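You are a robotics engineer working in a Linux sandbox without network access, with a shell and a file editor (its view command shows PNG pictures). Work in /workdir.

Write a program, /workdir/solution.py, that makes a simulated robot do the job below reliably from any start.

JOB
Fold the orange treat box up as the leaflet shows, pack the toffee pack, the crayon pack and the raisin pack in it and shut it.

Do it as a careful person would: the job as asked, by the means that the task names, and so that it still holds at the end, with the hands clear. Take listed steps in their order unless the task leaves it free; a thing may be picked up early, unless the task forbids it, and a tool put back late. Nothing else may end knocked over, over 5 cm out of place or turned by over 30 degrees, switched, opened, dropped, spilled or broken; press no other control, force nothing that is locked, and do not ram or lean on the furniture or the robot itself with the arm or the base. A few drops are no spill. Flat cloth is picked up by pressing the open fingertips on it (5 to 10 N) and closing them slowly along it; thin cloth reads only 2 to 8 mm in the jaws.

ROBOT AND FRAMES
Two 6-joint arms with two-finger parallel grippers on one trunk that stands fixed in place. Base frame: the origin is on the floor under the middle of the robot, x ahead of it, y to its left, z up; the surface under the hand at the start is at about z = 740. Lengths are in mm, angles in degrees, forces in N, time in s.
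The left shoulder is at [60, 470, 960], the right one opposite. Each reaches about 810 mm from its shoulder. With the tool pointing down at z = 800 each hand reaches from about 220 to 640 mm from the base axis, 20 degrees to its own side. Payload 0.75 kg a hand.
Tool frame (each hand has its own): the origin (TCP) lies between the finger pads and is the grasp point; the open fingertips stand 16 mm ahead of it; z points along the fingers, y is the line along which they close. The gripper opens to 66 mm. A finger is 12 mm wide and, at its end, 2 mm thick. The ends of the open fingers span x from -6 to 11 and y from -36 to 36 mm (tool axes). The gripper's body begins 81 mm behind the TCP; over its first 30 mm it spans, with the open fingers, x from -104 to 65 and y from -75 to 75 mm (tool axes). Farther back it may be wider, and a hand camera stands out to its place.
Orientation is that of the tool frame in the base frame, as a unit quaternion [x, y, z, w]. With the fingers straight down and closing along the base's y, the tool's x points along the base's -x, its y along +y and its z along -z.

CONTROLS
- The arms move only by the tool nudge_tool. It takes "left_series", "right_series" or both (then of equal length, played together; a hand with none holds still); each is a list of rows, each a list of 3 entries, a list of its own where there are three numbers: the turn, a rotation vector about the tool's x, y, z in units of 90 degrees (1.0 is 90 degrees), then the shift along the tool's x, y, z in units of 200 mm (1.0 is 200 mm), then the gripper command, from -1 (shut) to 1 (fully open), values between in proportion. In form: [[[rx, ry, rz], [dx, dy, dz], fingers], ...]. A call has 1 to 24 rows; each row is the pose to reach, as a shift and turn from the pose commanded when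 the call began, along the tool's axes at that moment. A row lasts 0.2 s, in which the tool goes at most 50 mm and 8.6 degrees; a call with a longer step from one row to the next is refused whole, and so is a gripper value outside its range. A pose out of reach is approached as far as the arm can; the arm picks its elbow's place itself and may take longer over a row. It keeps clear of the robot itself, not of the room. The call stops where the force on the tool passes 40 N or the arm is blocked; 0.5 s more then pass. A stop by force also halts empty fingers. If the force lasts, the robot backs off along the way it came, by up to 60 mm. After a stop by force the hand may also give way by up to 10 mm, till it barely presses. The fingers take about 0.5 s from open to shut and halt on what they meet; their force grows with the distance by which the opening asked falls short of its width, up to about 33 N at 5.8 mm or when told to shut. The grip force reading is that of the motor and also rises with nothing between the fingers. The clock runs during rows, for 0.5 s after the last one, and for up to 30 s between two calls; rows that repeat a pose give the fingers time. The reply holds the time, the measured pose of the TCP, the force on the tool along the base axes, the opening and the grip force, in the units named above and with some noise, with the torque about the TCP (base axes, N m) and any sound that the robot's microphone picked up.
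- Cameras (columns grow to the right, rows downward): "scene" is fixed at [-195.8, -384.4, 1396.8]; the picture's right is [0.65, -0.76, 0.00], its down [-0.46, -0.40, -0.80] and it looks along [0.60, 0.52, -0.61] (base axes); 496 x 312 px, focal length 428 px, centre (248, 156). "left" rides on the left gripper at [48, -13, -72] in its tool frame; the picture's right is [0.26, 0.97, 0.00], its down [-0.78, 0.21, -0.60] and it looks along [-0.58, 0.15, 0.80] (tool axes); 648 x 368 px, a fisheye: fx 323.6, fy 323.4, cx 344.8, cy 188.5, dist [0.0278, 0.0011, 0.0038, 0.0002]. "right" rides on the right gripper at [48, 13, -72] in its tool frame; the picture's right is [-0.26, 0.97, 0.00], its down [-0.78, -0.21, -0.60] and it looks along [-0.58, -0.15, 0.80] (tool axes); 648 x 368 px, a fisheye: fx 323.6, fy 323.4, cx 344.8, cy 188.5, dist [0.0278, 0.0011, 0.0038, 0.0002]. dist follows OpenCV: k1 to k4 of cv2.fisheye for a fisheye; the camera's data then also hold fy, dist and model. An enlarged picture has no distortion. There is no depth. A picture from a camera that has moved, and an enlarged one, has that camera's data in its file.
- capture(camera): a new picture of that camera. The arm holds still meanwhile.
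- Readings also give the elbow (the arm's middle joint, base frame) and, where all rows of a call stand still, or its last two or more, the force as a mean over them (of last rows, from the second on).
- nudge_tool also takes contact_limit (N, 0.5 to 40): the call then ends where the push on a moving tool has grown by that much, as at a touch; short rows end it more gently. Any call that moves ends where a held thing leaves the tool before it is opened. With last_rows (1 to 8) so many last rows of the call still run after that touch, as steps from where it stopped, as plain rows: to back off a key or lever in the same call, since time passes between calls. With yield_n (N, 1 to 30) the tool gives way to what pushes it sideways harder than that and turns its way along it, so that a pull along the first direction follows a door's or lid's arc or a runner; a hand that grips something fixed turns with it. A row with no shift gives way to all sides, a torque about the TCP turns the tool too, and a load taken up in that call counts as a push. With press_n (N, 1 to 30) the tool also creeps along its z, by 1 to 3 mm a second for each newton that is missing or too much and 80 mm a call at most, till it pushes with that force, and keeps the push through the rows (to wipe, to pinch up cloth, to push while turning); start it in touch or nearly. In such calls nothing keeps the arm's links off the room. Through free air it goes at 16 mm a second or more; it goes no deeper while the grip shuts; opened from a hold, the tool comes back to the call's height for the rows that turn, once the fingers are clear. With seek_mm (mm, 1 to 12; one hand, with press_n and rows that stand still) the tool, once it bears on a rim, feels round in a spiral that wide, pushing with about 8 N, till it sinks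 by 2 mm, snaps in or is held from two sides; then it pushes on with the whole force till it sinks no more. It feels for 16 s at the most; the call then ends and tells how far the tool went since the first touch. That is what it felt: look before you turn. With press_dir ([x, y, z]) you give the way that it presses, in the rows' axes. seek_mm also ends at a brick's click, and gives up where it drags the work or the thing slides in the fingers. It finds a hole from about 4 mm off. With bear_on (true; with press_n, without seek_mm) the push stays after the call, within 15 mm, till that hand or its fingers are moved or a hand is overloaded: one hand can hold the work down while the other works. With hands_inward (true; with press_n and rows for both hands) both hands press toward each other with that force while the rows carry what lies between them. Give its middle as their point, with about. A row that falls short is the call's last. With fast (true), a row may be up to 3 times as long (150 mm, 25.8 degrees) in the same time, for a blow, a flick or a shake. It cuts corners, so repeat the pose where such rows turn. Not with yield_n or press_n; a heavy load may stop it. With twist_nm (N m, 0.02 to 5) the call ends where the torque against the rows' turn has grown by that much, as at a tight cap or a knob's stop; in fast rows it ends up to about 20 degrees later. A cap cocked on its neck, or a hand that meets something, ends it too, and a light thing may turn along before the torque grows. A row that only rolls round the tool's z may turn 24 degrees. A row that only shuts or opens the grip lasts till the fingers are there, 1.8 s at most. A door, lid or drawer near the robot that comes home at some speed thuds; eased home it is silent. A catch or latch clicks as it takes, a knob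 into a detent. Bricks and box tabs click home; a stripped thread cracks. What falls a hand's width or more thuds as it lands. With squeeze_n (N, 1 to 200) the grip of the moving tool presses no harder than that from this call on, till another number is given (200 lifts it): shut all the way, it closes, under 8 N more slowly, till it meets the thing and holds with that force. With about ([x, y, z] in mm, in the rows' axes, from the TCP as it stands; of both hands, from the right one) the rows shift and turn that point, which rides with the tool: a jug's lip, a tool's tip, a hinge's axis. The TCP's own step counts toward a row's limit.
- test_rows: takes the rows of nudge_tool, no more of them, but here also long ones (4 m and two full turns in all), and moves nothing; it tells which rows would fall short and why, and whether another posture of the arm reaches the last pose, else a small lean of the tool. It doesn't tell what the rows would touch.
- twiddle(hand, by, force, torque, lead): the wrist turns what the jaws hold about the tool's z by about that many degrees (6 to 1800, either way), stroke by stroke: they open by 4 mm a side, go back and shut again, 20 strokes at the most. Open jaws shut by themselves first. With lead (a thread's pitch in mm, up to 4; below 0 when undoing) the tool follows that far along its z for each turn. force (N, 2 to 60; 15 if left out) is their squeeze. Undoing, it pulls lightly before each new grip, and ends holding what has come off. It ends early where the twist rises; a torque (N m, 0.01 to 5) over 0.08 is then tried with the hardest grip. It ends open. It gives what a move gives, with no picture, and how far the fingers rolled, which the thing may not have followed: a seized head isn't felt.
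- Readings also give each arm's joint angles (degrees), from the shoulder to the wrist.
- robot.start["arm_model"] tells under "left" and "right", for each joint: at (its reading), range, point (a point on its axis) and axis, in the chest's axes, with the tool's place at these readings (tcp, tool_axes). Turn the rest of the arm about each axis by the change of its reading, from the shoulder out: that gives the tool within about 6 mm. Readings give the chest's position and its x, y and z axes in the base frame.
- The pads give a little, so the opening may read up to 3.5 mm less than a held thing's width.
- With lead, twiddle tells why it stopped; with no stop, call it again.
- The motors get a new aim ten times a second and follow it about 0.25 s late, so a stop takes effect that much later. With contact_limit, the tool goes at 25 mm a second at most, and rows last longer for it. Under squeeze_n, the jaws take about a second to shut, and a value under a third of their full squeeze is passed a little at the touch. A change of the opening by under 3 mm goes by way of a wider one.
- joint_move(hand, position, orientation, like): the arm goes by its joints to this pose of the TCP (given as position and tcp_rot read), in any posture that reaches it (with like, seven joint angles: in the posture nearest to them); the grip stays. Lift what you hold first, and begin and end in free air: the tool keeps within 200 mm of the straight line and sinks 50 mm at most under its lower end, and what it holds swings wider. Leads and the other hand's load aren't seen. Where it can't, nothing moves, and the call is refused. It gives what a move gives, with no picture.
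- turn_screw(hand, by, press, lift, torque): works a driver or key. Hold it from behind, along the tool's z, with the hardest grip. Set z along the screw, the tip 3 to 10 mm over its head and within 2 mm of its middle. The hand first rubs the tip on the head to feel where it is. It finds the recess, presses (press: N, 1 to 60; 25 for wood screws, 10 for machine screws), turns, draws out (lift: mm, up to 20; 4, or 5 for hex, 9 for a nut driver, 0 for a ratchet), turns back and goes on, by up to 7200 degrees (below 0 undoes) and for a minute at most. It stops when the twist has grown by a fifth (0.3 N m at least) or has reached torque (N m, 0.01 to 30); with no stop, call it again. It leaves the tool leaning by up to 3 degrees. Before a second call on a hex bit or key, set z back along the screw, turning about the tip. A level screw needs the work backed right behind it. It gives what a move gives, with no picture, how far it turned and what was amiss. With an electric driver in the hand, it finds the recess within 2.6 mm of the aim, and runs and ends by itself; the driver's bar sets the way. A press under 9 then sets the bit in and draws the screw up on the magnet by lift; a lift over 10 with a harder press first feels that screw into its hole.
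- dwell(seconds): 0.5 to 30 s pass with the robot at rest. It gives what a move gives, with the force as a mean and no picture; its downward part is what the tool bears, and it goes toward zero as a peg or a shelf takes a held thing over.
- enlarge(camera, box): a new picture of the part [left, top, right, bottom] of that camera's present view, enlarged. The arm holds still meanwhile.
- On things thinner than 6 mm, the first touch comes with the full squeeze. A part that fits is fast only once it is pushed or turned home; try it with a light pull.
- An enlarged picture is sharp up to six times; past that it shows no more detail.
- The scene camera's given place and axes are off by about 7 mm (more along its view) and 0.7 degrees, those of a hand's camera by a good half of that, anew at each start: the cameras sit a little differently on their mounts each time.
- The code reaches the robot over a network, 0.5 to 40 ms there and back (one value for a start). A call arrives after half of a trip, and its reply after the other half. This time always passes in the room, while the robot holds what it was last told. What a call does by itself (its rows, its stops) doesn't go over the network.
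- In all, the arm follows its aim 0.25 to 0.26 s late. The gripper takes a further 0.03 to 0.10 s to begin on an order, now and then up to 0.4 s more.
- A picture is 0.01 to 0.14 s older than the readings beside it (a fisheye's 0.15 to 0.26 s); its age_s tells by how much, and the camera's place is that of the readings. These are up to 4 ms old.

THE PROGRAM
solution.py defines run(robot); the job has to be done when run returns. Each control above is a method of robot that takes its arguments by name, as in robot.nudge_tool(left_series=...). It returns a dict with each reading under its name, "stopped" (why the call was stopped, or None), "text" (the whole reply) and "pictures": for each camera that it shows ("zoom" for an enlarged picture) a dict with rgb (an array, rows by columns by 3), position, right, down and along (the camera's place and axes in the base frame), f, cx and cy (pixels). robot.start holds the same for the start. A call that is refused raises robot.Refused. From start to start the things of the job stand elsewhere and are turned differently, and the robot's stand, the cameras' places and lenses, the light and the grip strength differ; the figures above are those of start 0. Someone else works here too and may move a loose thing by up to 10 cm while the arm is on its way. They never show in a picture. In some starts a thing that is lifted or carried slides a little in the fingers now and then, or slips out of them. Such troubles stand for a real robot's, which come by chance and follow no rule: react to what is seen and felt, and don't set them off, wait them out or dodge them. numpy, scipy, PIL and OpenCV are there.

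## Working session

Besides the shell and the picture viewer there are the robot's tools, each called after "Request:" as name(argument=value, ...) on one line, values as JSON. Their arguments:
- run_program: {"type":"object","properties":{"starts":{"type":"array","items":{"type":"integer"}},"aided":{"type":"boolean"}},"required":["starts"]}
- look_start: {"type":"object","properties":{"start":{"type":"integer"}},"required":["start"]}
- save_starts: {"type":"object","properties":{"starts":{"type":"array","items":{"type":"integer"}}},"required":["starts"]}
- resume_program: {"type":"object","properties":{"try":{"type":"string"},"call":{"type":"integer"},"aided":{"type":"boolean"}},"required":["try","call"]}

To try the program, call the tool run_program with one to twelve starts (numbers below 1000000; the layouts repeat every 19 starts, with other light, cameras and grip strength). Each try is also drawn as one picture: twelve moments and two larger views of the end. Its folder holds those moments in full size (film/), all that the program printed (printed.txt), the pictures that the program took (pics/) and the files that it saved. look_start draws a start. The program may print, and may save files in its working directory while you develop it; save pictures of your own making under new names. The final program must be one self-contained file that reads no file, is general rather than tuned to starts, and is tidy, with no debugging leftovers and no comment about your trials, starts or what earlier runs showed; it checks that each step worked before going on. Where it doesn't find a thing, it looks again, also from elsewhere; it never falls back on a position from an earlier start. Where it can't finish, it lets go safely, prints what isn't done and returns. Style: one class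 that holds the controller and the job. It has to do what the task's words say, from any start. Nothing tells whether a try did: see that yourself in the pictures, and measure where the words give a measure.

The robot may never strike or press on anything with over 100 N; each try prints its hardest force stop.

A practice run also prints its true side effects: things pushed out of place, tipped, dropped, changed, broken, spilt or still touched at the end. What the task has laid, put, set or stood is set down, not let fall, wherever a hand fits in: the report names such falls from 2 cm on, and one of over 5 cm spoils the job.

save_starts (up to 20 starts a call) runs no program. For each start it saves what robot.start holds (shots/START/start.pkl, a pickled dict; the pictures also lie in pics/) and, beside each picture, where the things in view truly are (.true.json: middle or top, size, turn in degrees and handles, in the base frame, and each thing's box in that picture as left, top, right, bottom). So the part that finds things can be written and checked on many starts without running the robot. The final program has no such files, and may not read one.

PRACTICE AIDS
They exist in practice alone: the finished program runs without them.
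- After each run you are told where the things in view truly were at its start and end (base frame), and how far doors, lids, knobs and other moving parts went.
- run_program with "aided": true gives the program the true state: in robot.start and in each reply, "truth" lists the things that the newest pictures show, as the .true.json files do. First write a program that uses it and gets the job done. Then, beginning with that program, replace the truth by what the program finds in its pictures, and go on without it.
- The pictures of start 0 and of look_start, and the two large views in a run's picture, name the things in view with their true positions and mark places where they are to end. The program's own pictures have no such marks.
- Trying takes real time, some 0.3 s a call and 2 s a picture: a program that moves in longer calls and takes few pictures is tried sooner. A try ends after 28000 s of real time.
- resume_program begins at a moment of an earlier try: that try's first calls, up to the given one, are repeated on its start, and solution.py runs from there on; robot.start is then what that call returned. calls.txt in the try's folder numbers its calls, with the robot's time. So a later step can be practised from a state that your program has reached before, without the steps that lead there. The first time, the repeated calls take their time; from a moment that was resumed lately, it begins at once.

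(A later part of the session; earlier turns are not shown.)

Request:
resume_program(try="runs/023_start5", call=19, aided=true)

```text
start 5: the program ran to its end; ended at 61 s after 23 calls; force stops 0; side effects: none; picture: runs/025_start5/film.png
truly, at the start (base frame, mm): orange treat box middle [399.0, 89.0, 741.0], turned -88.0 degrees; toffee pack middle [337.0, -168.0, 749.0], turned -99.0 degrees; orange treat box inside top [403.0, 89.0, 743.0], turned -88.0 degrees; crayon pack middle [540.0, -110.0, 748.0], turned -93.0 degrees; raisin pack middle [519.0, -186.0, 749.0], turned -90.0 degrees; orange treat box back wall middle [475.0, 91.0, 741.0], turned to -0.0 degrees (shut 90.0, open 0.0); orange treat box front wall middle [323.0, 86.0, 741.0], turned to 0.0 degrees (shut 90.0, open 0.0); orange treat box left outer wall middle [395.0, 197.0, 741.0], turned to -0.0 degrees (shut 90.0, open 0.0); orange treat box left back ear middle [470.0, 193.0, 741.0], turned to 0.0 degrees (shut 90.0, open 0.0); orange treat box left front ear middle [321.0, 188.0, 741.0], turned to -0.0 degrees (shut 90.0, open 0.0); orange treat box left wall top middle [394.0, 224.0, 741.0], turned to -0.0 degrees (shut 90.0, open 0.0); orange treat box right outer wall middle [403.0, -19.0, 741.0], turned to -0.0 degrees (shut 90.0, open 0.0); orange treat box left inner wall middle [393.0, 251.0, 741.0], turned to 0.0 degrees (shut 90.0, open 0.0); orange treat box right back ear middle [477.0, -11.0, 741.0], turned to 0.0 degrees (shut 90.0, open 0.0); orange treat box right front ear middle [328.0, -16.0, 741.0], turned to -0.0 degrees (shut 90.0, open 0.0); orange treat box lid middle [549.0, 94.0, 741.0], turned to -0.0 degrees (shut 90.0, open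 0.0)
truly, at the end (base frame, mm): orange treat box middle [367.0, 107.0, 742.0], turned -86.0 degrees; toffee pack middle [337.0, -168.0, 749.0], turned -99.0 degrees; orange treat box inside top [371.0, 107.0, 743.0], turned -86.0 degrees; crayon pack middle [540.0, -110.0, 748.0], turned -93.0 degrees; raisin pack middle [519.0, -186.0, 749.0], turned -90.0 degrees; orange treat box left back ear middle [435.0, 214.0, 742.0], turned to 0.7 degrees (shut 90.0, open 0.0); orange treat box left outer wall middle [360.0, 215.0, 742.0], turned to -0.0 degrees (shut 90.0, open 0.0); orange treat box left wall top middle [358.0, 243.0, 742.0], turned to 0.1 degrees (shut 90.0, open 0.0); orange treat box left lid wing middle [512.0, 206.0, 745.0], turned to 11.0 degrees (shut 90.0, open 0.0); orange treat box back wall middle [443.0, 112.0, 742.0], turned to 0.0 degrees (shut 90.0, open 0.0); orange treat box left inner wall middle [356.0, 270.0, 742.0], turned to 0.0 degrees (shut 90.0, open 0.0); orange treat box lid middle [517.0, 117.0, 742.0], turned to -0.0 degrees (shut 90.0, open 0.0); orange treat box left front ear middle [286.0, 204.0, 742.0], turned to 1.0 degrees (shut 90.0, open 0.0); handle tip middle [359.0, 342.0, 746.0], turned 0.0 degrees; orange treat box front wall middle [292.0, 102.0, 742.0], turned to 0.2 degrees (shut 90.0, open 0.0); tipped twine middle [470.0, 366.0, 742.0]
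truly, parts that move: orange treat box back wall turns from 90 (shut) to 0 (open) degrees: -0 at the start, -0 to 0.1 on the way, 0 at the end; orange treat box front wall turns from 90 (shut) to 0 (open) degrees: 0 at the start, 0 to 0.2 on the way, 0.2 at the end; orange treat box left outer wall turns from 90 (shut) to 0 (open) degrees: -0 at the start, -0 to 0.5 on the way, -0 at the end; orange treat box left back ear turns from 90 (shut) to 0 (open) degrees: 0 at the start, 0 to 0.7 on the way, 0.7 at the end; orange treat box left front ear turns from 90 (shut) to 0 (open) degrees: -0 at the start, -0 to 1 on the way, 1 at the end; orange treat box left wall top turns from 90 (shut) to 0 (open) degrees: -0 at the start, -0 to 0.1 on the way, 0.1 at the end; orange treat box right outer wall turns from 90 (shut) to 0 (open) degrees: -0 at the start, -0 to -0 on the way, -0 at the end; orange treat box left inner wall turns from 90 (shut) to 0 (open) degrees: 0 at the start, 0 to 0 on the way, 0 at the end
25 closed L[-65.   89.2   2.5] e[-0.   1.2  0.8] box[ 6. -0.  2.] -0 t0 
      [-3.3, 2.8, 2.3] 57.9 0.1
27 squeeze L[-64.5  89.2   2.4] e[-0.5  1.2  0.2] box[ 6. -0.  2.] -0 t0 
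      [-2.8, 2.4, 19.1] 57.3 7.7
28 tilted L[-52.4  90.4  16.4] e[ 5.5  2.4 -5.3] box[ 5. -0.  2.] -1 t0 lfe=1 lw=11
      [-7.9, -3.5, 23.1] 40.3 0.0
30 away L[-64.1  86.3  74.5] e[ 2.8 -1.7  1.7] box[ 9. -0.  2.] -0 t0 lfe=1
      [3.6, -3.4, -0.2] 65.6 0.1
MARK f call 30 t 43.9
36 closed L[65.2 89.9  3.4] e[ 0.7 -0.1  1.7] box[-1. -2.  2.] -0 t0 lfe=1 lw=11
      [2.7, -2.3, -1.3] 58.6 0.1
38 squeeze L[64.  91.1  2.5] e[0.6 1.1 0.2] box[-2. -1.  2.] -0 t0 lfe=1 lw=11
      [5.4, -2.9, 11.0] 58.6 7.9
39 tilted L[51.5 93.5 15.7] e[-6.4  3.5 -6.3] box[ 1. -1.  2.] 1 t0 lfe=1 lbe=1 lw=11
      [2.9, 1.0, 17.1] 38.1 0.0
41 away L[66.5 89.6 74.8] e[ 0.1 -0.4  2. ] box[-1. -1.  2.] 1 t0 lfe=1 lbe=1 lw=11
      [-0.1, 0.8, -2.5] 65.9 0.0
MARK b call 41 t 60.7
```

```bash
cd /workdir; ls; ls runs ex src
```

```text
__pycache__
b
core0.py
core1.py
dev.py
ex
geo.py
kin.py
kin0.py
last
lib.py
mock.py
mont.py
pics
plot.py
pnp5.pkl
pnp6.pkl
runs
shots
solution.py
src
start0
t.py
t2.py
v
vis0.py
ex:
e1.py
e2.py
e3.py
e4.py
e5.py
e6.py
e7.py
e8.py

runs:
002_start18
003_start18
004_start18
005_start5
006_start5
007_start5
008_start5
009_start5
010_start5
011_start5
012_start5
013_start5
014_start5
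015_start5
016_start5
017_start5
018_start5
019_start5
020_start5
021_start5
022_start5
023_start5
024_start5
025_start5

src:
a_head.py
m_ctrl.py
```

```bash
cd /workdir; cat src/a_head.py src/m_ctrl.py; cat b mock.py last
```

```text
"""Folds the roll-end treat box, packs three small packs into it and shuts it."""
from types import SimpleNamespace

import cv2
import numpy as np
from scipy import ndimage
from scipy.spatial.transform import Rotation

HANDS = ("left", "right")
TABLE = 740.0
TIP = np.array([3.5, 0.0, 16.0])
FULL = 66.0
JOINTS = [0, 1, 3, 4, 5, 6]
JOINT_LOW = np.radians([-170, -100, 10, -170, -100, -172])
JOINT_HIGH = np.radians([170, 67, 172, 170, 122, 172])
# How far each joint trails its command after turning backward (row 0) and forward (row 1).
JOINT_LAG = np.radians([[0.16, 1.4, 0.6, 0.1, 0.25, 0.15], [-0.15, -0.6, -0.35, -0.25, -0.25, -0.1]])
JOINT_STIFFNESS = np.array([40.0, 230.0, 190.0, 9.0, 33.0, 9.0])
# The hand behind its fingers, as (lowest corner, highest corner) in tool axes.
HAND_BLOCKS = np.array([
    [[-20, -75, -100], [22, 75, -73]], [[-40, -25, -135], [12, 25, -98]], [[-113, -22, -138], [-38, 22, -92]],
    [[20, -24, -92], [63, 24, -68]], [[-42, -42, -225], [42, 42, -135]]], float)
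UP = np.array([0.0, 0.0, 1.0])


class GiveUp(Exception):
    """A step of the job could not be done."""


def unit(v):
    v = np.asarray(v, float)
    return v / np.linalg.norm(v, axis=-1, keepdims=True)


def rot(v):
    """Rotation matrix of a rotation vector in radians."""
    angle = np.sqrt(v[0] ** 2 + v[1] ** 2 + v[2] ** 2)
    if angle < 1e-12:
        return np.eye(3)
    x, y, z = np.asarray(v) / angle
    k = np.array([[0, -z, y], [z, 0, -x], [-y, x, 0]])
    return np.eye(3) + np.sin(angle) * k + (1 - np.cos(angle)) * k @ k


def rotvec(matrix):
    return Rotation.from_matrix(matrix).as_rotvec()


def turn(axis, degrees):
    return rot(unit(axis) * np.radians(degrees))


def heading(degrees):
    return np.array([np.cos(np.radians(degrees)), np.sin(np.radians(degrees)), 0.0])


def attitude(facing, lean=0.0, toward=0.0):
    """Tool axes: fingers down, hand camera facing that way, then fingers leant toward a heading."""
    down = np.diag([-1.0, 1.0, -1.0])
    return turn(heading(toward - 90), lean) @ turn(UP, facing) @ down


def make_arm(start, hand):
    model, chest = start["arm_model"][hand], np.array(start["chest position"])
    rest = np.radians(model["at"])[JOINTS]
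    return SimpleNamespace(
        rest=rest, points=np.array(model["point"])[JOINTS] + chest, axes=unit(np.array(model["axis"])[JOINTS]),
        tcp=np.array(model["tcp"]) + chest, frame=Rotation.from_matrix(np.array(model["tool_axes"]).T).as_matrix(),
        offset=np.zeros(6), mount=np.zeros(6), lag=JOINT_LAG.copy(),
        sent=rest.copy(), goal=rest.copy(), read=rest.copy(), width=FULL, push=np.zeros(3),
        lead=np.zeros(6))


def forward(arm, q):
    """Pose of the TCP at joint angles q, with the joints' points and axes."""
    frame, shift, points, axes = np.eye(3), np.zeros(3), [], []
    for axis, point, angle in zip(arm.axes, arm.points, q - arm.rest):
        points.append(frame @ point + shift)
        axes.append(frame @ axis)
        step = rot(axis * angle)
        shift = shift + frame @ (point - step @ point)
        frame = frame @ step
    return frame @ arm.tcp + shift, frame @ arm.frame, np.array(points), np.array(axes)


def inverse(arm, place, frame, q):
    """Joint angles near q for a pose of the TCP, or None."""
    q = q.copy()
    for _ in range(40):
        p, r, points, axes = forward(arm, q)
        miss = np.r_[place - p, rotvec(frame @ r.T)]
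        if np.abs(miss[:3]).max() < 0.01 and np.abs(miss[3:]).max() < 1e-4:
            return q
        step = np.linalg.lstsq(np.vstack([np.cross(axes, p - points).T, axes.T]), miss, rcond=None)[0]
        q += step * min(1.0, 0.3 / np.abs(step).max())
    return None


def deflection(arm, q, force):
    """How far the joints must be commanded beyond q for the fingertips to push with a force."""
    place, frame, points, axes = forward(arm, q + arm.offset)
    return np.cross(axes, place + frame @ TIP - points) @ force / 1000 / JOINT_STIFFNESS


def hand_blocks(width):
    """The hand with its fingers at an opening, as blocks in tool axes."""
    slices = [(-5, 11, 0, 7, 4, 16), (-11, 14, 1, 13, -12, 4), (-18, 18, 2, 19, -28, -12), (-27, 28, 4, 27, -73, -28)]
    fingers = [[[x0, min(ys), z0], [x1, max(ys), z1]] for x0, x1, y0, y1, z0, z1 in slices for side in (-1, 1)
               for ys in [(side * (width / 2 + y0), side * (width / 2 + y1))]]
    return np.r_[HAND_BLOCKS, fingers]


def block_points(blocks, spacing=14.0):
    """Points along the edges of blocks."""
    points = []
    for low, high in blocks:
        grid = np.stack(np.meshgrid(*(np.linspace(a, b, 2 + int((b - a) / spacing)) for a, b in zip(low, high))), -1)
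        points.append(grid[((grid == low) | (grid == high)).sum(-1) >= 2])
    return np.concatenate(points)


def gap_to_blocks(points, blocks):
    beyond = np.maximum(blocks[:, 0] - points[:, None], points[:, None] - blocks[:, 1])
    return (np.linalg.norm(beyond.clip(0), axis=-1) + beyond.max(-1).clip(None, 0)).min()


def arm_gap(arms, angles, widths):
    """The least distance between the two hands and forearms."""
    shapes = []
    for hand in HANDS:
        place, frame, joints, _ = forward(arms[hand], angles[hand])
        blocks = hand_blocks(widths[hand])
        forearm = joints[4] + np.linspace(0, 1, 12)[:, None] * (joints[2] - joints[4])
        shapes.append((place, frame, blocks, block_points(blocks) @ frame.T + place, forearm))
    return min(min(gap_to_blocks((other[3] - place) @ frame, blocks),
                   gap_to_blocks((other[4] - place) @ frame, blocks) - 35)
               for (place, frame, blocks, _, _), other in zip(shapes, shapes[::-1]))


class BoxPacker:
    """Drives both arms and does the job."""

    def __init__(self, robot):
        self.robot = robot
        self.reply = robot.start
        self.arms = {hand: make_arm(robot.start, hand) for hand in HANDS}
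        self.origin, self.axes = np.zeros(3), np.eye(3)
        self.options = {}

    # ------------------------------------------------------------------ arms

    def pose(self, hand, aimed=False):
        """Where the middle of the fingertips is (or is aimed), and the tool axes, in the base frame."""
        arm = self.arms[hand]
        place, frame = forward(arm, (arm.goal if aimed else arm.read) + arm.offset)[:2]
        return place + frame @ TIP, frame

    def joints_for(self, hand, tip, frame, near=None):
        """Joint readings that put the fingertips at a pose, or None where it is out of reach."""
        arm = self.arms[hand]
        q = inverse(arm, tip - frame @ TIP, frame, (arm.goal if near is None else near) + arm.offset)
        if q is None or np.any(q - arm.offset < JOINT_LOW) or np.any(q - arm.offset > JOINT_HIGH):
            return None
        return q - arm.offset

    def take_reply(self, reply):
        self.reply = reply
        for hand, arm in self.arms.items():
            angles = np.radians(reply[hand + "_joint angles"])[JOINTS]
            frame = Rotation.from_quat(reply[hand + "_tcp_rot"]).as_matrix()
            q = inverse(arm, np.array(reply[hand + "_position"]), frame, angles)
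            arm.read = angles if q is None else q

    def send(self, tracks):
        """Plays, for each hand, an equally long list of (joint command, opening)."""
        count = len(next(iter(tracks.values())))
        before = {hand: self.arms[hand].sent for hand in tracks}
        rows = []
        for k in range(count):
            parts = 1
            for hand, track in tracks.items():
                a, b = (forward(self.arms[hand], q) for q in (before[hand], track[k][0]))
                size = max(np.linalg.norm(a[0] - b[0]) / 46, np.linalg.norm(rotvec(a[1].T @ b[1])) / 0.14)
                parts = max(parts, int(np.ceil(size)))
            for part in range(1, parts + 1):
                rows.append({hand: (before[hand] + (track[k][0] - before[hand]) * part / parts, track[k][1])
                             for hand, track in tracks.items()})
            before = {hand: track[k][0] for hand, track in tracks.items()}
        for first in range(0, len(rows), 24):
            batch, series = rows[first:first + 24], {}
            for hand in tracks:
                arm = self.arms[hand]
                p0, r0 = forward(arm, arm.sent)[:2]
                series[hand + "_series"] = [
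                    [(rotvec(r0.T @ r) / (np.pi / 2)).tolist(), (r0.T @ (p - p0) / 200).tolist(), 2 * width / FULL - 1]
                    for (p, r, _, _), width in ((forward(arm, row[hand][0]), row[hand][1]) for row in batch)]
            self.take_reply(self.robot.nudge_tool(**series, **self.options))
            self.options = {}
            cut = bool(self.reply["stopped"]) or "out of reach" in self.reply["text"]
            for hand in tracks:
                arm = self.arms[hand]
                arm.sent, arm.width = batch[-1][hand]
                if cut:
                    arm.sent, arm.goal = arm.read - arm.lag.mean(0), arm.read.copy()
            if cut:
                raise GiveUp("a move was cut short: %s" % (self.reply["stopped"] or "out of reach"))

    def follow(self, paths, hold=0, free=True):
        """Follows lists of (joint readings, opening), leading each joint by what friction holds it back."""
        count = max(len(path) for path in paths.values()) + hold
        tracks, runs = {}, {}
        for hand, path in paths.items():
            arm = self.arms[hand]
            at, command, run, track = arm.read.copy(), arm.sent - arm.lead, np.zeros(6), []
            for k in range(count):
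                q, width = path[min(k, len(path) - 1)]
                step = q - at
                moves = np.abs(step) > np.radians(0.03)
                command = np.where(moves, q - np.where(step > 0, arm.lag[1], arm.lag[0]), command)
                run = np.where(moves, np.where(run * step > 0, run + step, step), run)
                at = np.where(moves, q, at)
                arm.lead = deflection(arm, q, arm.push) if arm.push.any() else np.zeros(6)
                track.append((command + arm.lead, width))
            arm.goal, tracks[hand], runs[hand] = path[-1][0], track, run
        self.send(tracks)
        if free and hold:
            for hand, run in runs.items():
                arm = self.arms[hand]
                for j in np.flatnonzero(np.abs(run) > np.radians(0.1)):
                    side = int(run[j] > 0)
                    arm.lag[side, j] += 0.6 * (arm.read[j] - arm.sent[j] - arm.lag[side, j])

    def plan(self, hand, poses, step=8.0):
        """Joint path along straight lines through poses (tip, frame, opening) of the base frame."""
        arm = self.arms[hand]
        tip, frame = self.pose(hand, aimed=True)
        q, width, path = arm.goal, arm.width, []
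        for to_tip, to_frame, to_width in poses:
            to_width = width if to_width is None else to_width
            twist = rotvec(frame.T @ to_frame)
            parts = int(max(1, np.ceil(np.linalg.norm(to_tip - tip) / step),
                            np.ceil(np.degrees(np.linalg.norm(twist)) / min(7.0, step / 2))))
            for t in np.arange(1, parts + 1) / parts:
                q = self.joints_for(hand, tip + (to_tip - tip) * t, frame @ rot(twist * t), q)
                if q is None:
                    raise GiveUp("the %s hand cannot reach %s" % (hand, np.round(to_tip)))
                path.append((q, width + (to_width - width) * t))
            tip, frame, width = to_tip, to_frame, to_width
        return path

    def settle(self, hands, within=0.8, tries=3):
        """Corrects hands in free air until their fingertips are where they are aimed."""
        for _ in range(tries):
            late = [hand for hand in hands
                    if np.linalg.norm(self.pose(hand)[0] - self.pose(hand, aimed=True)[0]) > within]
            if not late:
                return
            self.follow({hand: [(self.arms[hand].goal, self.arms[hand].width)] for hand in late}, hold=1)

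    def press(self, hand, force):
        """Bears down on what the fingertips touch, without sliding, until the hand is moved again."""
        arm = self.arms[hand]
        lead = deflection(arm, arm.read, -force * UP)
        slack = (arm.lag[0] - arm.lag[1]) / 2
        command = arm.read - arm.lag.mean(0) + lead + np.clip(lead, -slack, slack)
        arm.goal = arm.read.copy()
        self.send({hand: [(arm.sent + (command - arm.sent) * t, arm.width) for t in (0.5, 1.0)]})

    def to_base(self, point):
        return self.origin + self.axes @ np.asarray(point, float)

    def to_box(self, point):
        return (np.asarray(point, float) - self.origin) @ self.axes

    def go(self, step=8.0, hold=0, free=False, exact=False, **routes):
        """Moves hands together through waypoints (point, frame, opening) given in the box's frame."""
        paths = {}
        for hand, route in routes.items():
            frame, poses = self.pose(hand, aimed=True)[1], []
            for point, *more in route:
                frame = self.axes @ more[0] if more and more[0] is not None else frame
                poses.append((self.to_base(point), frame, more[1] if len(more) > 1 else None))
            paths[hand] = self.plan(hand, poses, step)
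        self.follow(paths, hold=max(hold, int(exact)), free=free or exact)
        if exact:
            self.settle(list(routes))
#!/bin/bash
cd /workdir; cat src/*.py dev.py $1 > solution.py; python3 -m py_compile solution.py
import sys,pickle,json,runpy,os,copy,numpy as np
from scipy.spatial.transform import Rotation as Rot
GAP=float(os.environ.get('GAP',20))
class Mock:
    class Refused(Exception): pass
    def __init__(s,G,n,state=None):
        s.G=G; s.start=pickle.load(open(f'/workdir/shots/{n}/start.pkl','rb')); T={}
        for c in ['scene','left','right']:
            for t in json.load(open(f'/workdir/shots/{n}/pics/000_{c}.true.json'))['things']: T[t['name']]=t
        s.start['truth']=list(T.values()); s.t=0; s.calls=0; s.pics=0
        s.arms={h:G['make_arm'](s.start,h) for h in('left','right')}; s.q={h:a.rest.copy() for h,a in s.arms.items()}; s.c=copy.deepcopy(s.q); s.w={h:66 for h in s.q}
        s.qlog=[]
    def sync(s,dev):
        for h,a in dev.arms.items(): s.q[h]=a.read.copy(); s.c[h]=a.sent.copy()
    def nudge_tool(s,**kw):
        G=s.G
        H=[h for h in s.q if kw.get(h+'_series') is not None]; base={h:G['forward'](s.arms[h],s.c[h])[:2] for h in H}
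        n=len(kw[H[0]+'_series']); assert 1<=n<=24; gaps=[]
        for k in range(n):
            for h in H:
                r,d,g=kw[h+'_series'][k]; a=s.arms[h]; p0,r0=base[h]
                assert -1<=g<=1
                s.c[h]=G['inverse'](a,p0+r0@np.array(d)*200,r0@G['rot'](np.array(r)*np.pi/2),s.c[h]); s.w[h]=(g+1)*33
                s.q[h]=np.clip(s.q[h],s.c[h]+G['JOINT_LAG'][1],s.c[h]+G['JOINT_LAG'][0])
                s.qlog.append((h,s.q[h].copy()))
            gaps.append(G['arm_gap'](s.arms,s.c,s.w))
        if min(gaps)<GAP: print('   GAP call',s.calls+1,np.round(gaps).astype(int))
        s.t+=n*.2+.5; s.calls+=1
        return s.reply()
    def reply(s):
        o=dict(stopped=None,text='t: 0',t=round(s.t,1),truth=s.start['truth'])
        for h,q in s.q.items():
            p,r=s.G['forward'](s.arms[h],q)[:2]
            o[h+'_position']=p; o[h+'_tcp_rot']=Rot.from_matrix(r).as_quat(); o[h+'_joint angles']=np.insert(np.degrees(q),2,0); o[h+'_wrist_force']=[0,0,0]; o[h+'_wrist_torque']=[0,0,0]; o[h+'_grip_width']=s.w[h]; o[h+'_gripper_force']=0
        return o
    def dwell(s,seconds): s.t+=seconds; return s.reply()
    def capture(s,camera): s.pics+=1; return dict(text='taken',stopped=None,pictures={camera:s.start['pictures'][camera]})
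    def enlarge(s,camera,box): s.pics+=1; return dict(text='taken',stopped=None,pictures={'zoom':s.start['pictures'][camera]})
if __name__=='__main__':
    os.makedirs('/tmp/m',exist_ok=True); os.chdir('/tmp/m')
    G=runpy.run_path('/workdir/solution.py')
    m=Mock(G,int(sys.argv[1]) if len(sys.argv)>1 else 5)
    G['run'](m)
    print('mock ok t=%.0f calls=%d pics=%d'%(m.t,m.calls,m.pics))
    for h in m.q:
        Q=np.degrees([q for k,q in m.qlog if k==h])
        if len(Q): print(h,Q.min(0).round(),Q.max(0).round())
#!/bin/bash
ls -d /workdir/runs/* | tail -1
```

```bash
cd /workdir; cat dev.py; cat ex/e8.py; cat lib.py kin.py
```

```text
import pickle, os, copy
np.set_printoptions(precision=1, suppress=True, linewidth=200)
SHORT={'front wall':'F','back wall':'B','lid':'LID','tuck flap':'TK','left front ear':'lfe','right front ear':'rfe','left back ear':'lbe','right back ear':'rbe','left outer wall':'lo','left wall top':'lt','left inner wall':'li','right outer wall':'ro','right wall top':'rt','right inner wall':'ri','left lid wing':'lw','right lid wing':'rw'}
class Spy:
    def __init__(s, robot): s.r=robot; s.n=0; s.start=robot.start; s.Refused=robot.Refused; s.truth=robot.start.get('truth'); s.T={}; s.note(robot.start)
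    def note(s,r):
        if r.get('truth'):
            s.truth=r['truth']
            for t in r['truth']: s.T[t['name']]=t
    def __getattr__(s,k):
        f=getattr(s.r,k)
        def g(**kw):
            r=f(**kw); s.n+=1; s.note(r)
            odd=[l for l in r['text'].split('\n') if not l.startswith(('t:','left_','right_','chest','taken','left joints allow','right joints allow','truth'))]
            if odd and k!='enlarge': print('   !',s.n,' | '.join(odd)[:200])
            return r
        return g
class Dev(BoxPacker):
    def __init__(s, robot, state=None):
        spy=Spy(robot)
        if state:
            d=pickle.load(open(state,'rb')); spy.n=d.pop('n'); s.__dict__.update(d); s.robot=spy
            if type(robot).__name__=='Mock': robot.sync(s)
        else: super().__init__(spy)
    def mark(s,name):
        d={k:v for k,v in s.__dict__.items() if k!='robot'}; d['n']=s.robot.n; d.setdefault('scene',s.robot.start.get('pictures',{}).get('scene'))
        pickle.dump(d,open(name+'.pkl','wb')); print('MARK',name,'call',s.robot.n,'t',s.reply['t'])
    def true_box(s):
        b=s.robot.T['orange treat box']; s.origin=np.array([b['centre'][0],b['centre'][1],TABLE]); s.axes=turn(UP,b['yaw']+90)
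    def cal5(s):
        s.arms['left'].offset=np.radians([-2.65,-0.68,0.64,6.6,0.58,-1.16]); s.arms['right'].offset=np.radians([.18,-.16,.23,.32,-.86,-2.93])
        s.arms['left'].mount=np.array([6.22,.09,-1.58,.003,-.005,0]); s.arms['right'].mount=np.array([-4.84,-4.71,9.6,.003,.002,0])
    def say(s,tag='',hands=HANDS):
        o='%d %s'%(s.robot.n,tag)
        for h in hands:
            p=s.to_box(s.pose(h)[0]); o+=' %s%s e%s'%(h[0].upper(),p,p-s.to_box(s.pose(h,True)[0]))
        T={t['name']:t for t in s.robot.truth or []}
        b=T.get('orange treat box')
        if b: o+=' box%s %.0f t%s'%(s.to_box(b['centre']).round(),b['yaw']+90-np.degrees(np.arctan2(s.axes[1,0],s.axes[0,0])),b['tilt'])
        o+=' '+' '.join('%s=%.0f'%(v,T['orange treat box '+k]['now']) for k,v in SHORT.items() if 'orange treat box '+k in T and abs(T['orange treat box '+k]['now'])>0.5)
        print(o)
    def shot(s,r=150,at=(30,0,30)):
        p=getattr(s,'scene',None) or s.robot.start['pictures']['scene']
        s.scene=p; d=s.to_base(at)-p['position']; z=d@p['along']; u=p['cx']+p['f']*(d@p['right'])/z; v=p['cy']+p['f']*(d@p['down'])/z; w=p['f']*r/z
        s.robot.enlarge(camera='scene',box=[int(max(0,u-w*1.4)),int(max(0,v-w*.88)),int(min(496,u+w*1.4)),int(min(312,v+w*.88))])
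    def probe(s,h,tip,frame,n=24):
        a=s.arms[h]; p0,r0=forward(a,a.sent)[:2]; p=np.array(tip,float)-frame@TIP
        if type(s.robot.r).__name__=='Mock': return
        rows=[[(rotvec(r0.T@frame)*k/n/(np.pi/2)).tolist(),(r0.T@(p-p0)*k/n/200).tolist(),1] for k in range(1,n+1)]
        print('probe from',p0+r0@TIP,'to',tip,s.robot.r.test_rows(**{h+'_series':rows})['text'][:170].replace('\n',' ')); s.robot.n+=1
def fin(p,R,w=66):
    y=R[:,1]*np.sign(R[2,1]); return np.array(p,float)+y*w/2
MOCK=lambda c: type(c.robot.r).__name__=='Mock'
def pin(a,out,facing,tilt,w,g=None):
    R=attitude(facing,tilt,out); d=heading(out)*np.cos(np.radians(tilt))+UP*np.sin(np.radians(tilt))
    return (np.array(a,float)+d*w/2,R,w if g is None else g)
def rep(c,t,h): c.say(t,[h]); print('     ',c.reply[h+'_wrist_force'],c.reply[h+'_grip_width'],c.reply[h+'_gripper_force'])
def pinch(c,h,xy,out,facing,push=12,sq=8,top=45):
    a=lambda z:(xy[0],xy[1],z); G=lambda *r,**k:c.go(**k,**{h:list(r)})
    G(pin(a(60),out,facing,-2.6,66),pin(a(10),out,facing,-2.6,66),step=30,exact=True)
    G(pin(a(3),out,facing,-2.6,66),step=3,hold=1); G(pin(a(3),out,facing,-2.6,60),step=3,hold=1)
    c.arms[h].push=-push*UP*(not MOCK(c)); G(pin(a(3.5),out,facing,-2.6,60),step=3)
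    c.options=dict(squeeze_n=sq); G(pin(a(3.5),out,facing,-2.6,57,40),step=6,hold=1); rep(c,'squeeze',h)
    G(*[pin(a(3.5+t/25),out,facing,t,57.5-t*t/420,36) for t in np.linspace(0,top,10)],step=12); rep(c,'tilted',h)
    c.arms[h].push=np.zeros(3); w=57.5-top*top/420
    G(pin(a(9),out,facing,top,w,36),pin(a(12),out,facing,top,66,66),step=6,hold=1)
    G(pin(a(60),out,facing,top*.6,66,66),step=20); rep(c,'away',h)
def arc(hinge,out,r,deg,off=0):
    a=np.radians(deg); u=heading(out)*np.cos(a)+UP*np.sin(a); n=heading(out)*np.sin(a)-UP*np.cos(a)
    return np.array(hinge,float)+u*r+n*off
def drag(c,h,goal,th,at=(0,20),force=10):
    G=lambda *r,**k:c.go(**k,**{h:list(r)}); A=attitude(0)
    G(((*at,60),A,66),((*at,10),),step=30,exact=True); G(((*at,4),),step=3,hold=1)
    c.arms[h].push=-force*UP*(not MOCK(c)); G(((*at,3),),step=3); rep(c,"pressed",h)
    p=c.to_box(c.pose(h)[0]); p[2]=3
    c.origin=np.array([*goal,TABLE]); c.axes=turn(UP,th)
    G((p,A),step=6,hold=1); rep(c,'dragged',h)
    c.arms[h].push=np.zeros(3); G((p+[0,0,4],),(p+[0,0,50],),step=10); rep(c,'up',h)
    if not MOCK(c): c.robot.capture(camera=h); c.true_box()
def hold(c,h,xy,A,force=12,via=()):
    G=lambda *r,**k:c.go(**k,**{h:list(r)})
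    G(*via,((*xy,70),A,66),((*xy,11),),step=30,exact=True); G(((*xy,4),),step=3,hold=1); c.press(h,force)
def unhold(c,h,up=70):
    p=c.to_box(c.pose(h)[0]); c.go(step=15,**{h:[(p+[0,0,6],),(p+[0,0,up],)]})
def wallpath(P,out,lo,hi,r=37):
    return [(arc(P,out,48,a)-[0,0,12] if a<=70 else arc(P,out,r,a,3),) for a in list(np.arange(lo,hi,8))+[hi]]
def pinch2(c,h,edge,out,facing,push=15,sq=10,top=40):
    xy=np.array(edge)-heading(out)[:2]*61.5
    a=lambda z:(xy[0],xy[1],z); G=lambda *r,**k:c.go(**k,**{h:list(r)})
    G(pin(a(60),out,facing,-2.6,66),pin(a(10),out,facing,-2.6,66),step=30,exact=True)
    G(pin(a(3),out,facing,-2.6,66),step=3,hold=1); G(pin(a(3),out,facing,-2.6,57),step=2,hold=1); rep(c,'closed',h)
    c.arms[h].push=-push*UP*(not MOCK(c)); G(pin(a(3.5),out,facing,-2.6,57),step=3)
    c.options=dict(squeeze_n=sq); G(pin(a(3.5),out,facing,-2.6,55,40),step=6,hold=1); rep(c,'squeeze',h)
    w0=55 if MOCK(c) else c.reply[h+'_grip_width']
    G(*[pin(a(3.5+t/25),out,facing,t,w0-t*t/450,40) for t in np.linspace(0,top,10)],step=12,hold=3); rep(c,'tilted',h)
    c.arms[h].push=np.zeros(3); w=w0-top*top/450
    G(pin(a(8),out,facing,top,w,40),pin(a(10),out,facing,top,66,66),step=6,hold=1)
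    G(pin(a(60),out,facing,top*.6,66,66),step=20); rep(c,'away',h)
def run(robot):
    c=Dev(robot,state='/workdir/runs/023_start5/wing.pkl'); h='left'
    tb=(lambda:None) if MOCK(c) else c.true_box
    pinch2(c,h,(-98,88),180,-90,15,10,38); tb(); c.mark('f')
    pinch2(c,h,(97.5,90),0,-90,15,10,38); tb(); c.mark('b')
    c.robot.capture(camera=h)
import json,cv2,numpy as np
def load(p):
    d=json.load(open(p.replace('.png','.json')))
    for k in ['position','right','down','along','dist']:
        if k in d: d[k]=np.array(d[k],float)
    d['rgb']=cv2.imread(p)[:,:,::-1].copy()
    return d
def project(pic,P):
    P=np.asarray(P,float)-pic['position']
    x=P@pic['right'];y=P@pic['down'];z=P@pic['along']
    if pic.get('model')=='fisheye':
        r=np.hypot(x,y)+1e-9; t=np.arctan2(r,z); k=pic['dist']
        td=t*(1+k[0]*t**2+k[1]*t**4+k[2]*t**6+k[3]*t**8)
        return np.stack([pic['cx']+pic['f']*td*x/r,pic['cy']+pic['fy']*td*y/r],-1)
    z=np.maximum(z,1e-6)
    return np.stack([pic['cx']+pic['f']*x/z,pic['cy']+pic.get('fy',pic['f'])*y/z],-1)
def rect(pic,c,th,xr,yr,res,z):
    # rows: -x (back on top), cols: -y
    xs=np.arange(xr[1],xr[0],-res); ys=np.arange(yr[1],yr[0],-res)
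    X,Y=np.meshgrid(xs,ys,indexing='ij')
    t=np.radians(th)
    P=np.stack([c[0]+X*np.cos(t)-Y*np.sin(t),c[1]+X*np.sin(t)+Y*np.cos(t),np.full_like(X,z)],-1)
    uv=project(pic,P).astype(np.float32)-0.5
    im=cv2.remap(pic['rgb'],uv[...,0],uv[...,1],cv2.INTER_CUBIC)
    h,w=pic['rgb'].shape[:2]
    ok=(uv[...,0]>1)&(uv[...,0]<w-2)&(uv[...,1]>1)&(uv[...,1]<h-2)
    return im,ok
import pickle,numpy as np,glob
exec(open('src/a_head.py').read())
np.set_printoptions(precision=0,suppress=True,linewidth=200)
S=pickle.load(open('shots/5/start.pkl','rb')); AR={h:make_arm(S,h) for h in HANDS}
def ik(h,tip,R):
    a=AR[h]; tip=np.array(tip,float); out=[]
    for q4 in (0,1.2,-1.2):
      for q6 in (0,2,-2):
        q=a.rest.copy(); q[3]=q4; q[5]=q6; q[1]=.6; q[4]=1.0
        q=inverse(a,tip-R@TIP,R,q)
        if q is None: continue
        q=(q+np.pi)%(2*np.pi)-np.pi
        if np.all(q>JOINT_LOW) and np.all(q<JOINT_HIGH) and not any(np.abs(q-o).max()<.05 for o in out): out.append(q)
    return out
def show(h,tip,*att):
    print(h,tip,att,[np.degrees(q) for q in ik(h,tip,attitude(*att))])
```

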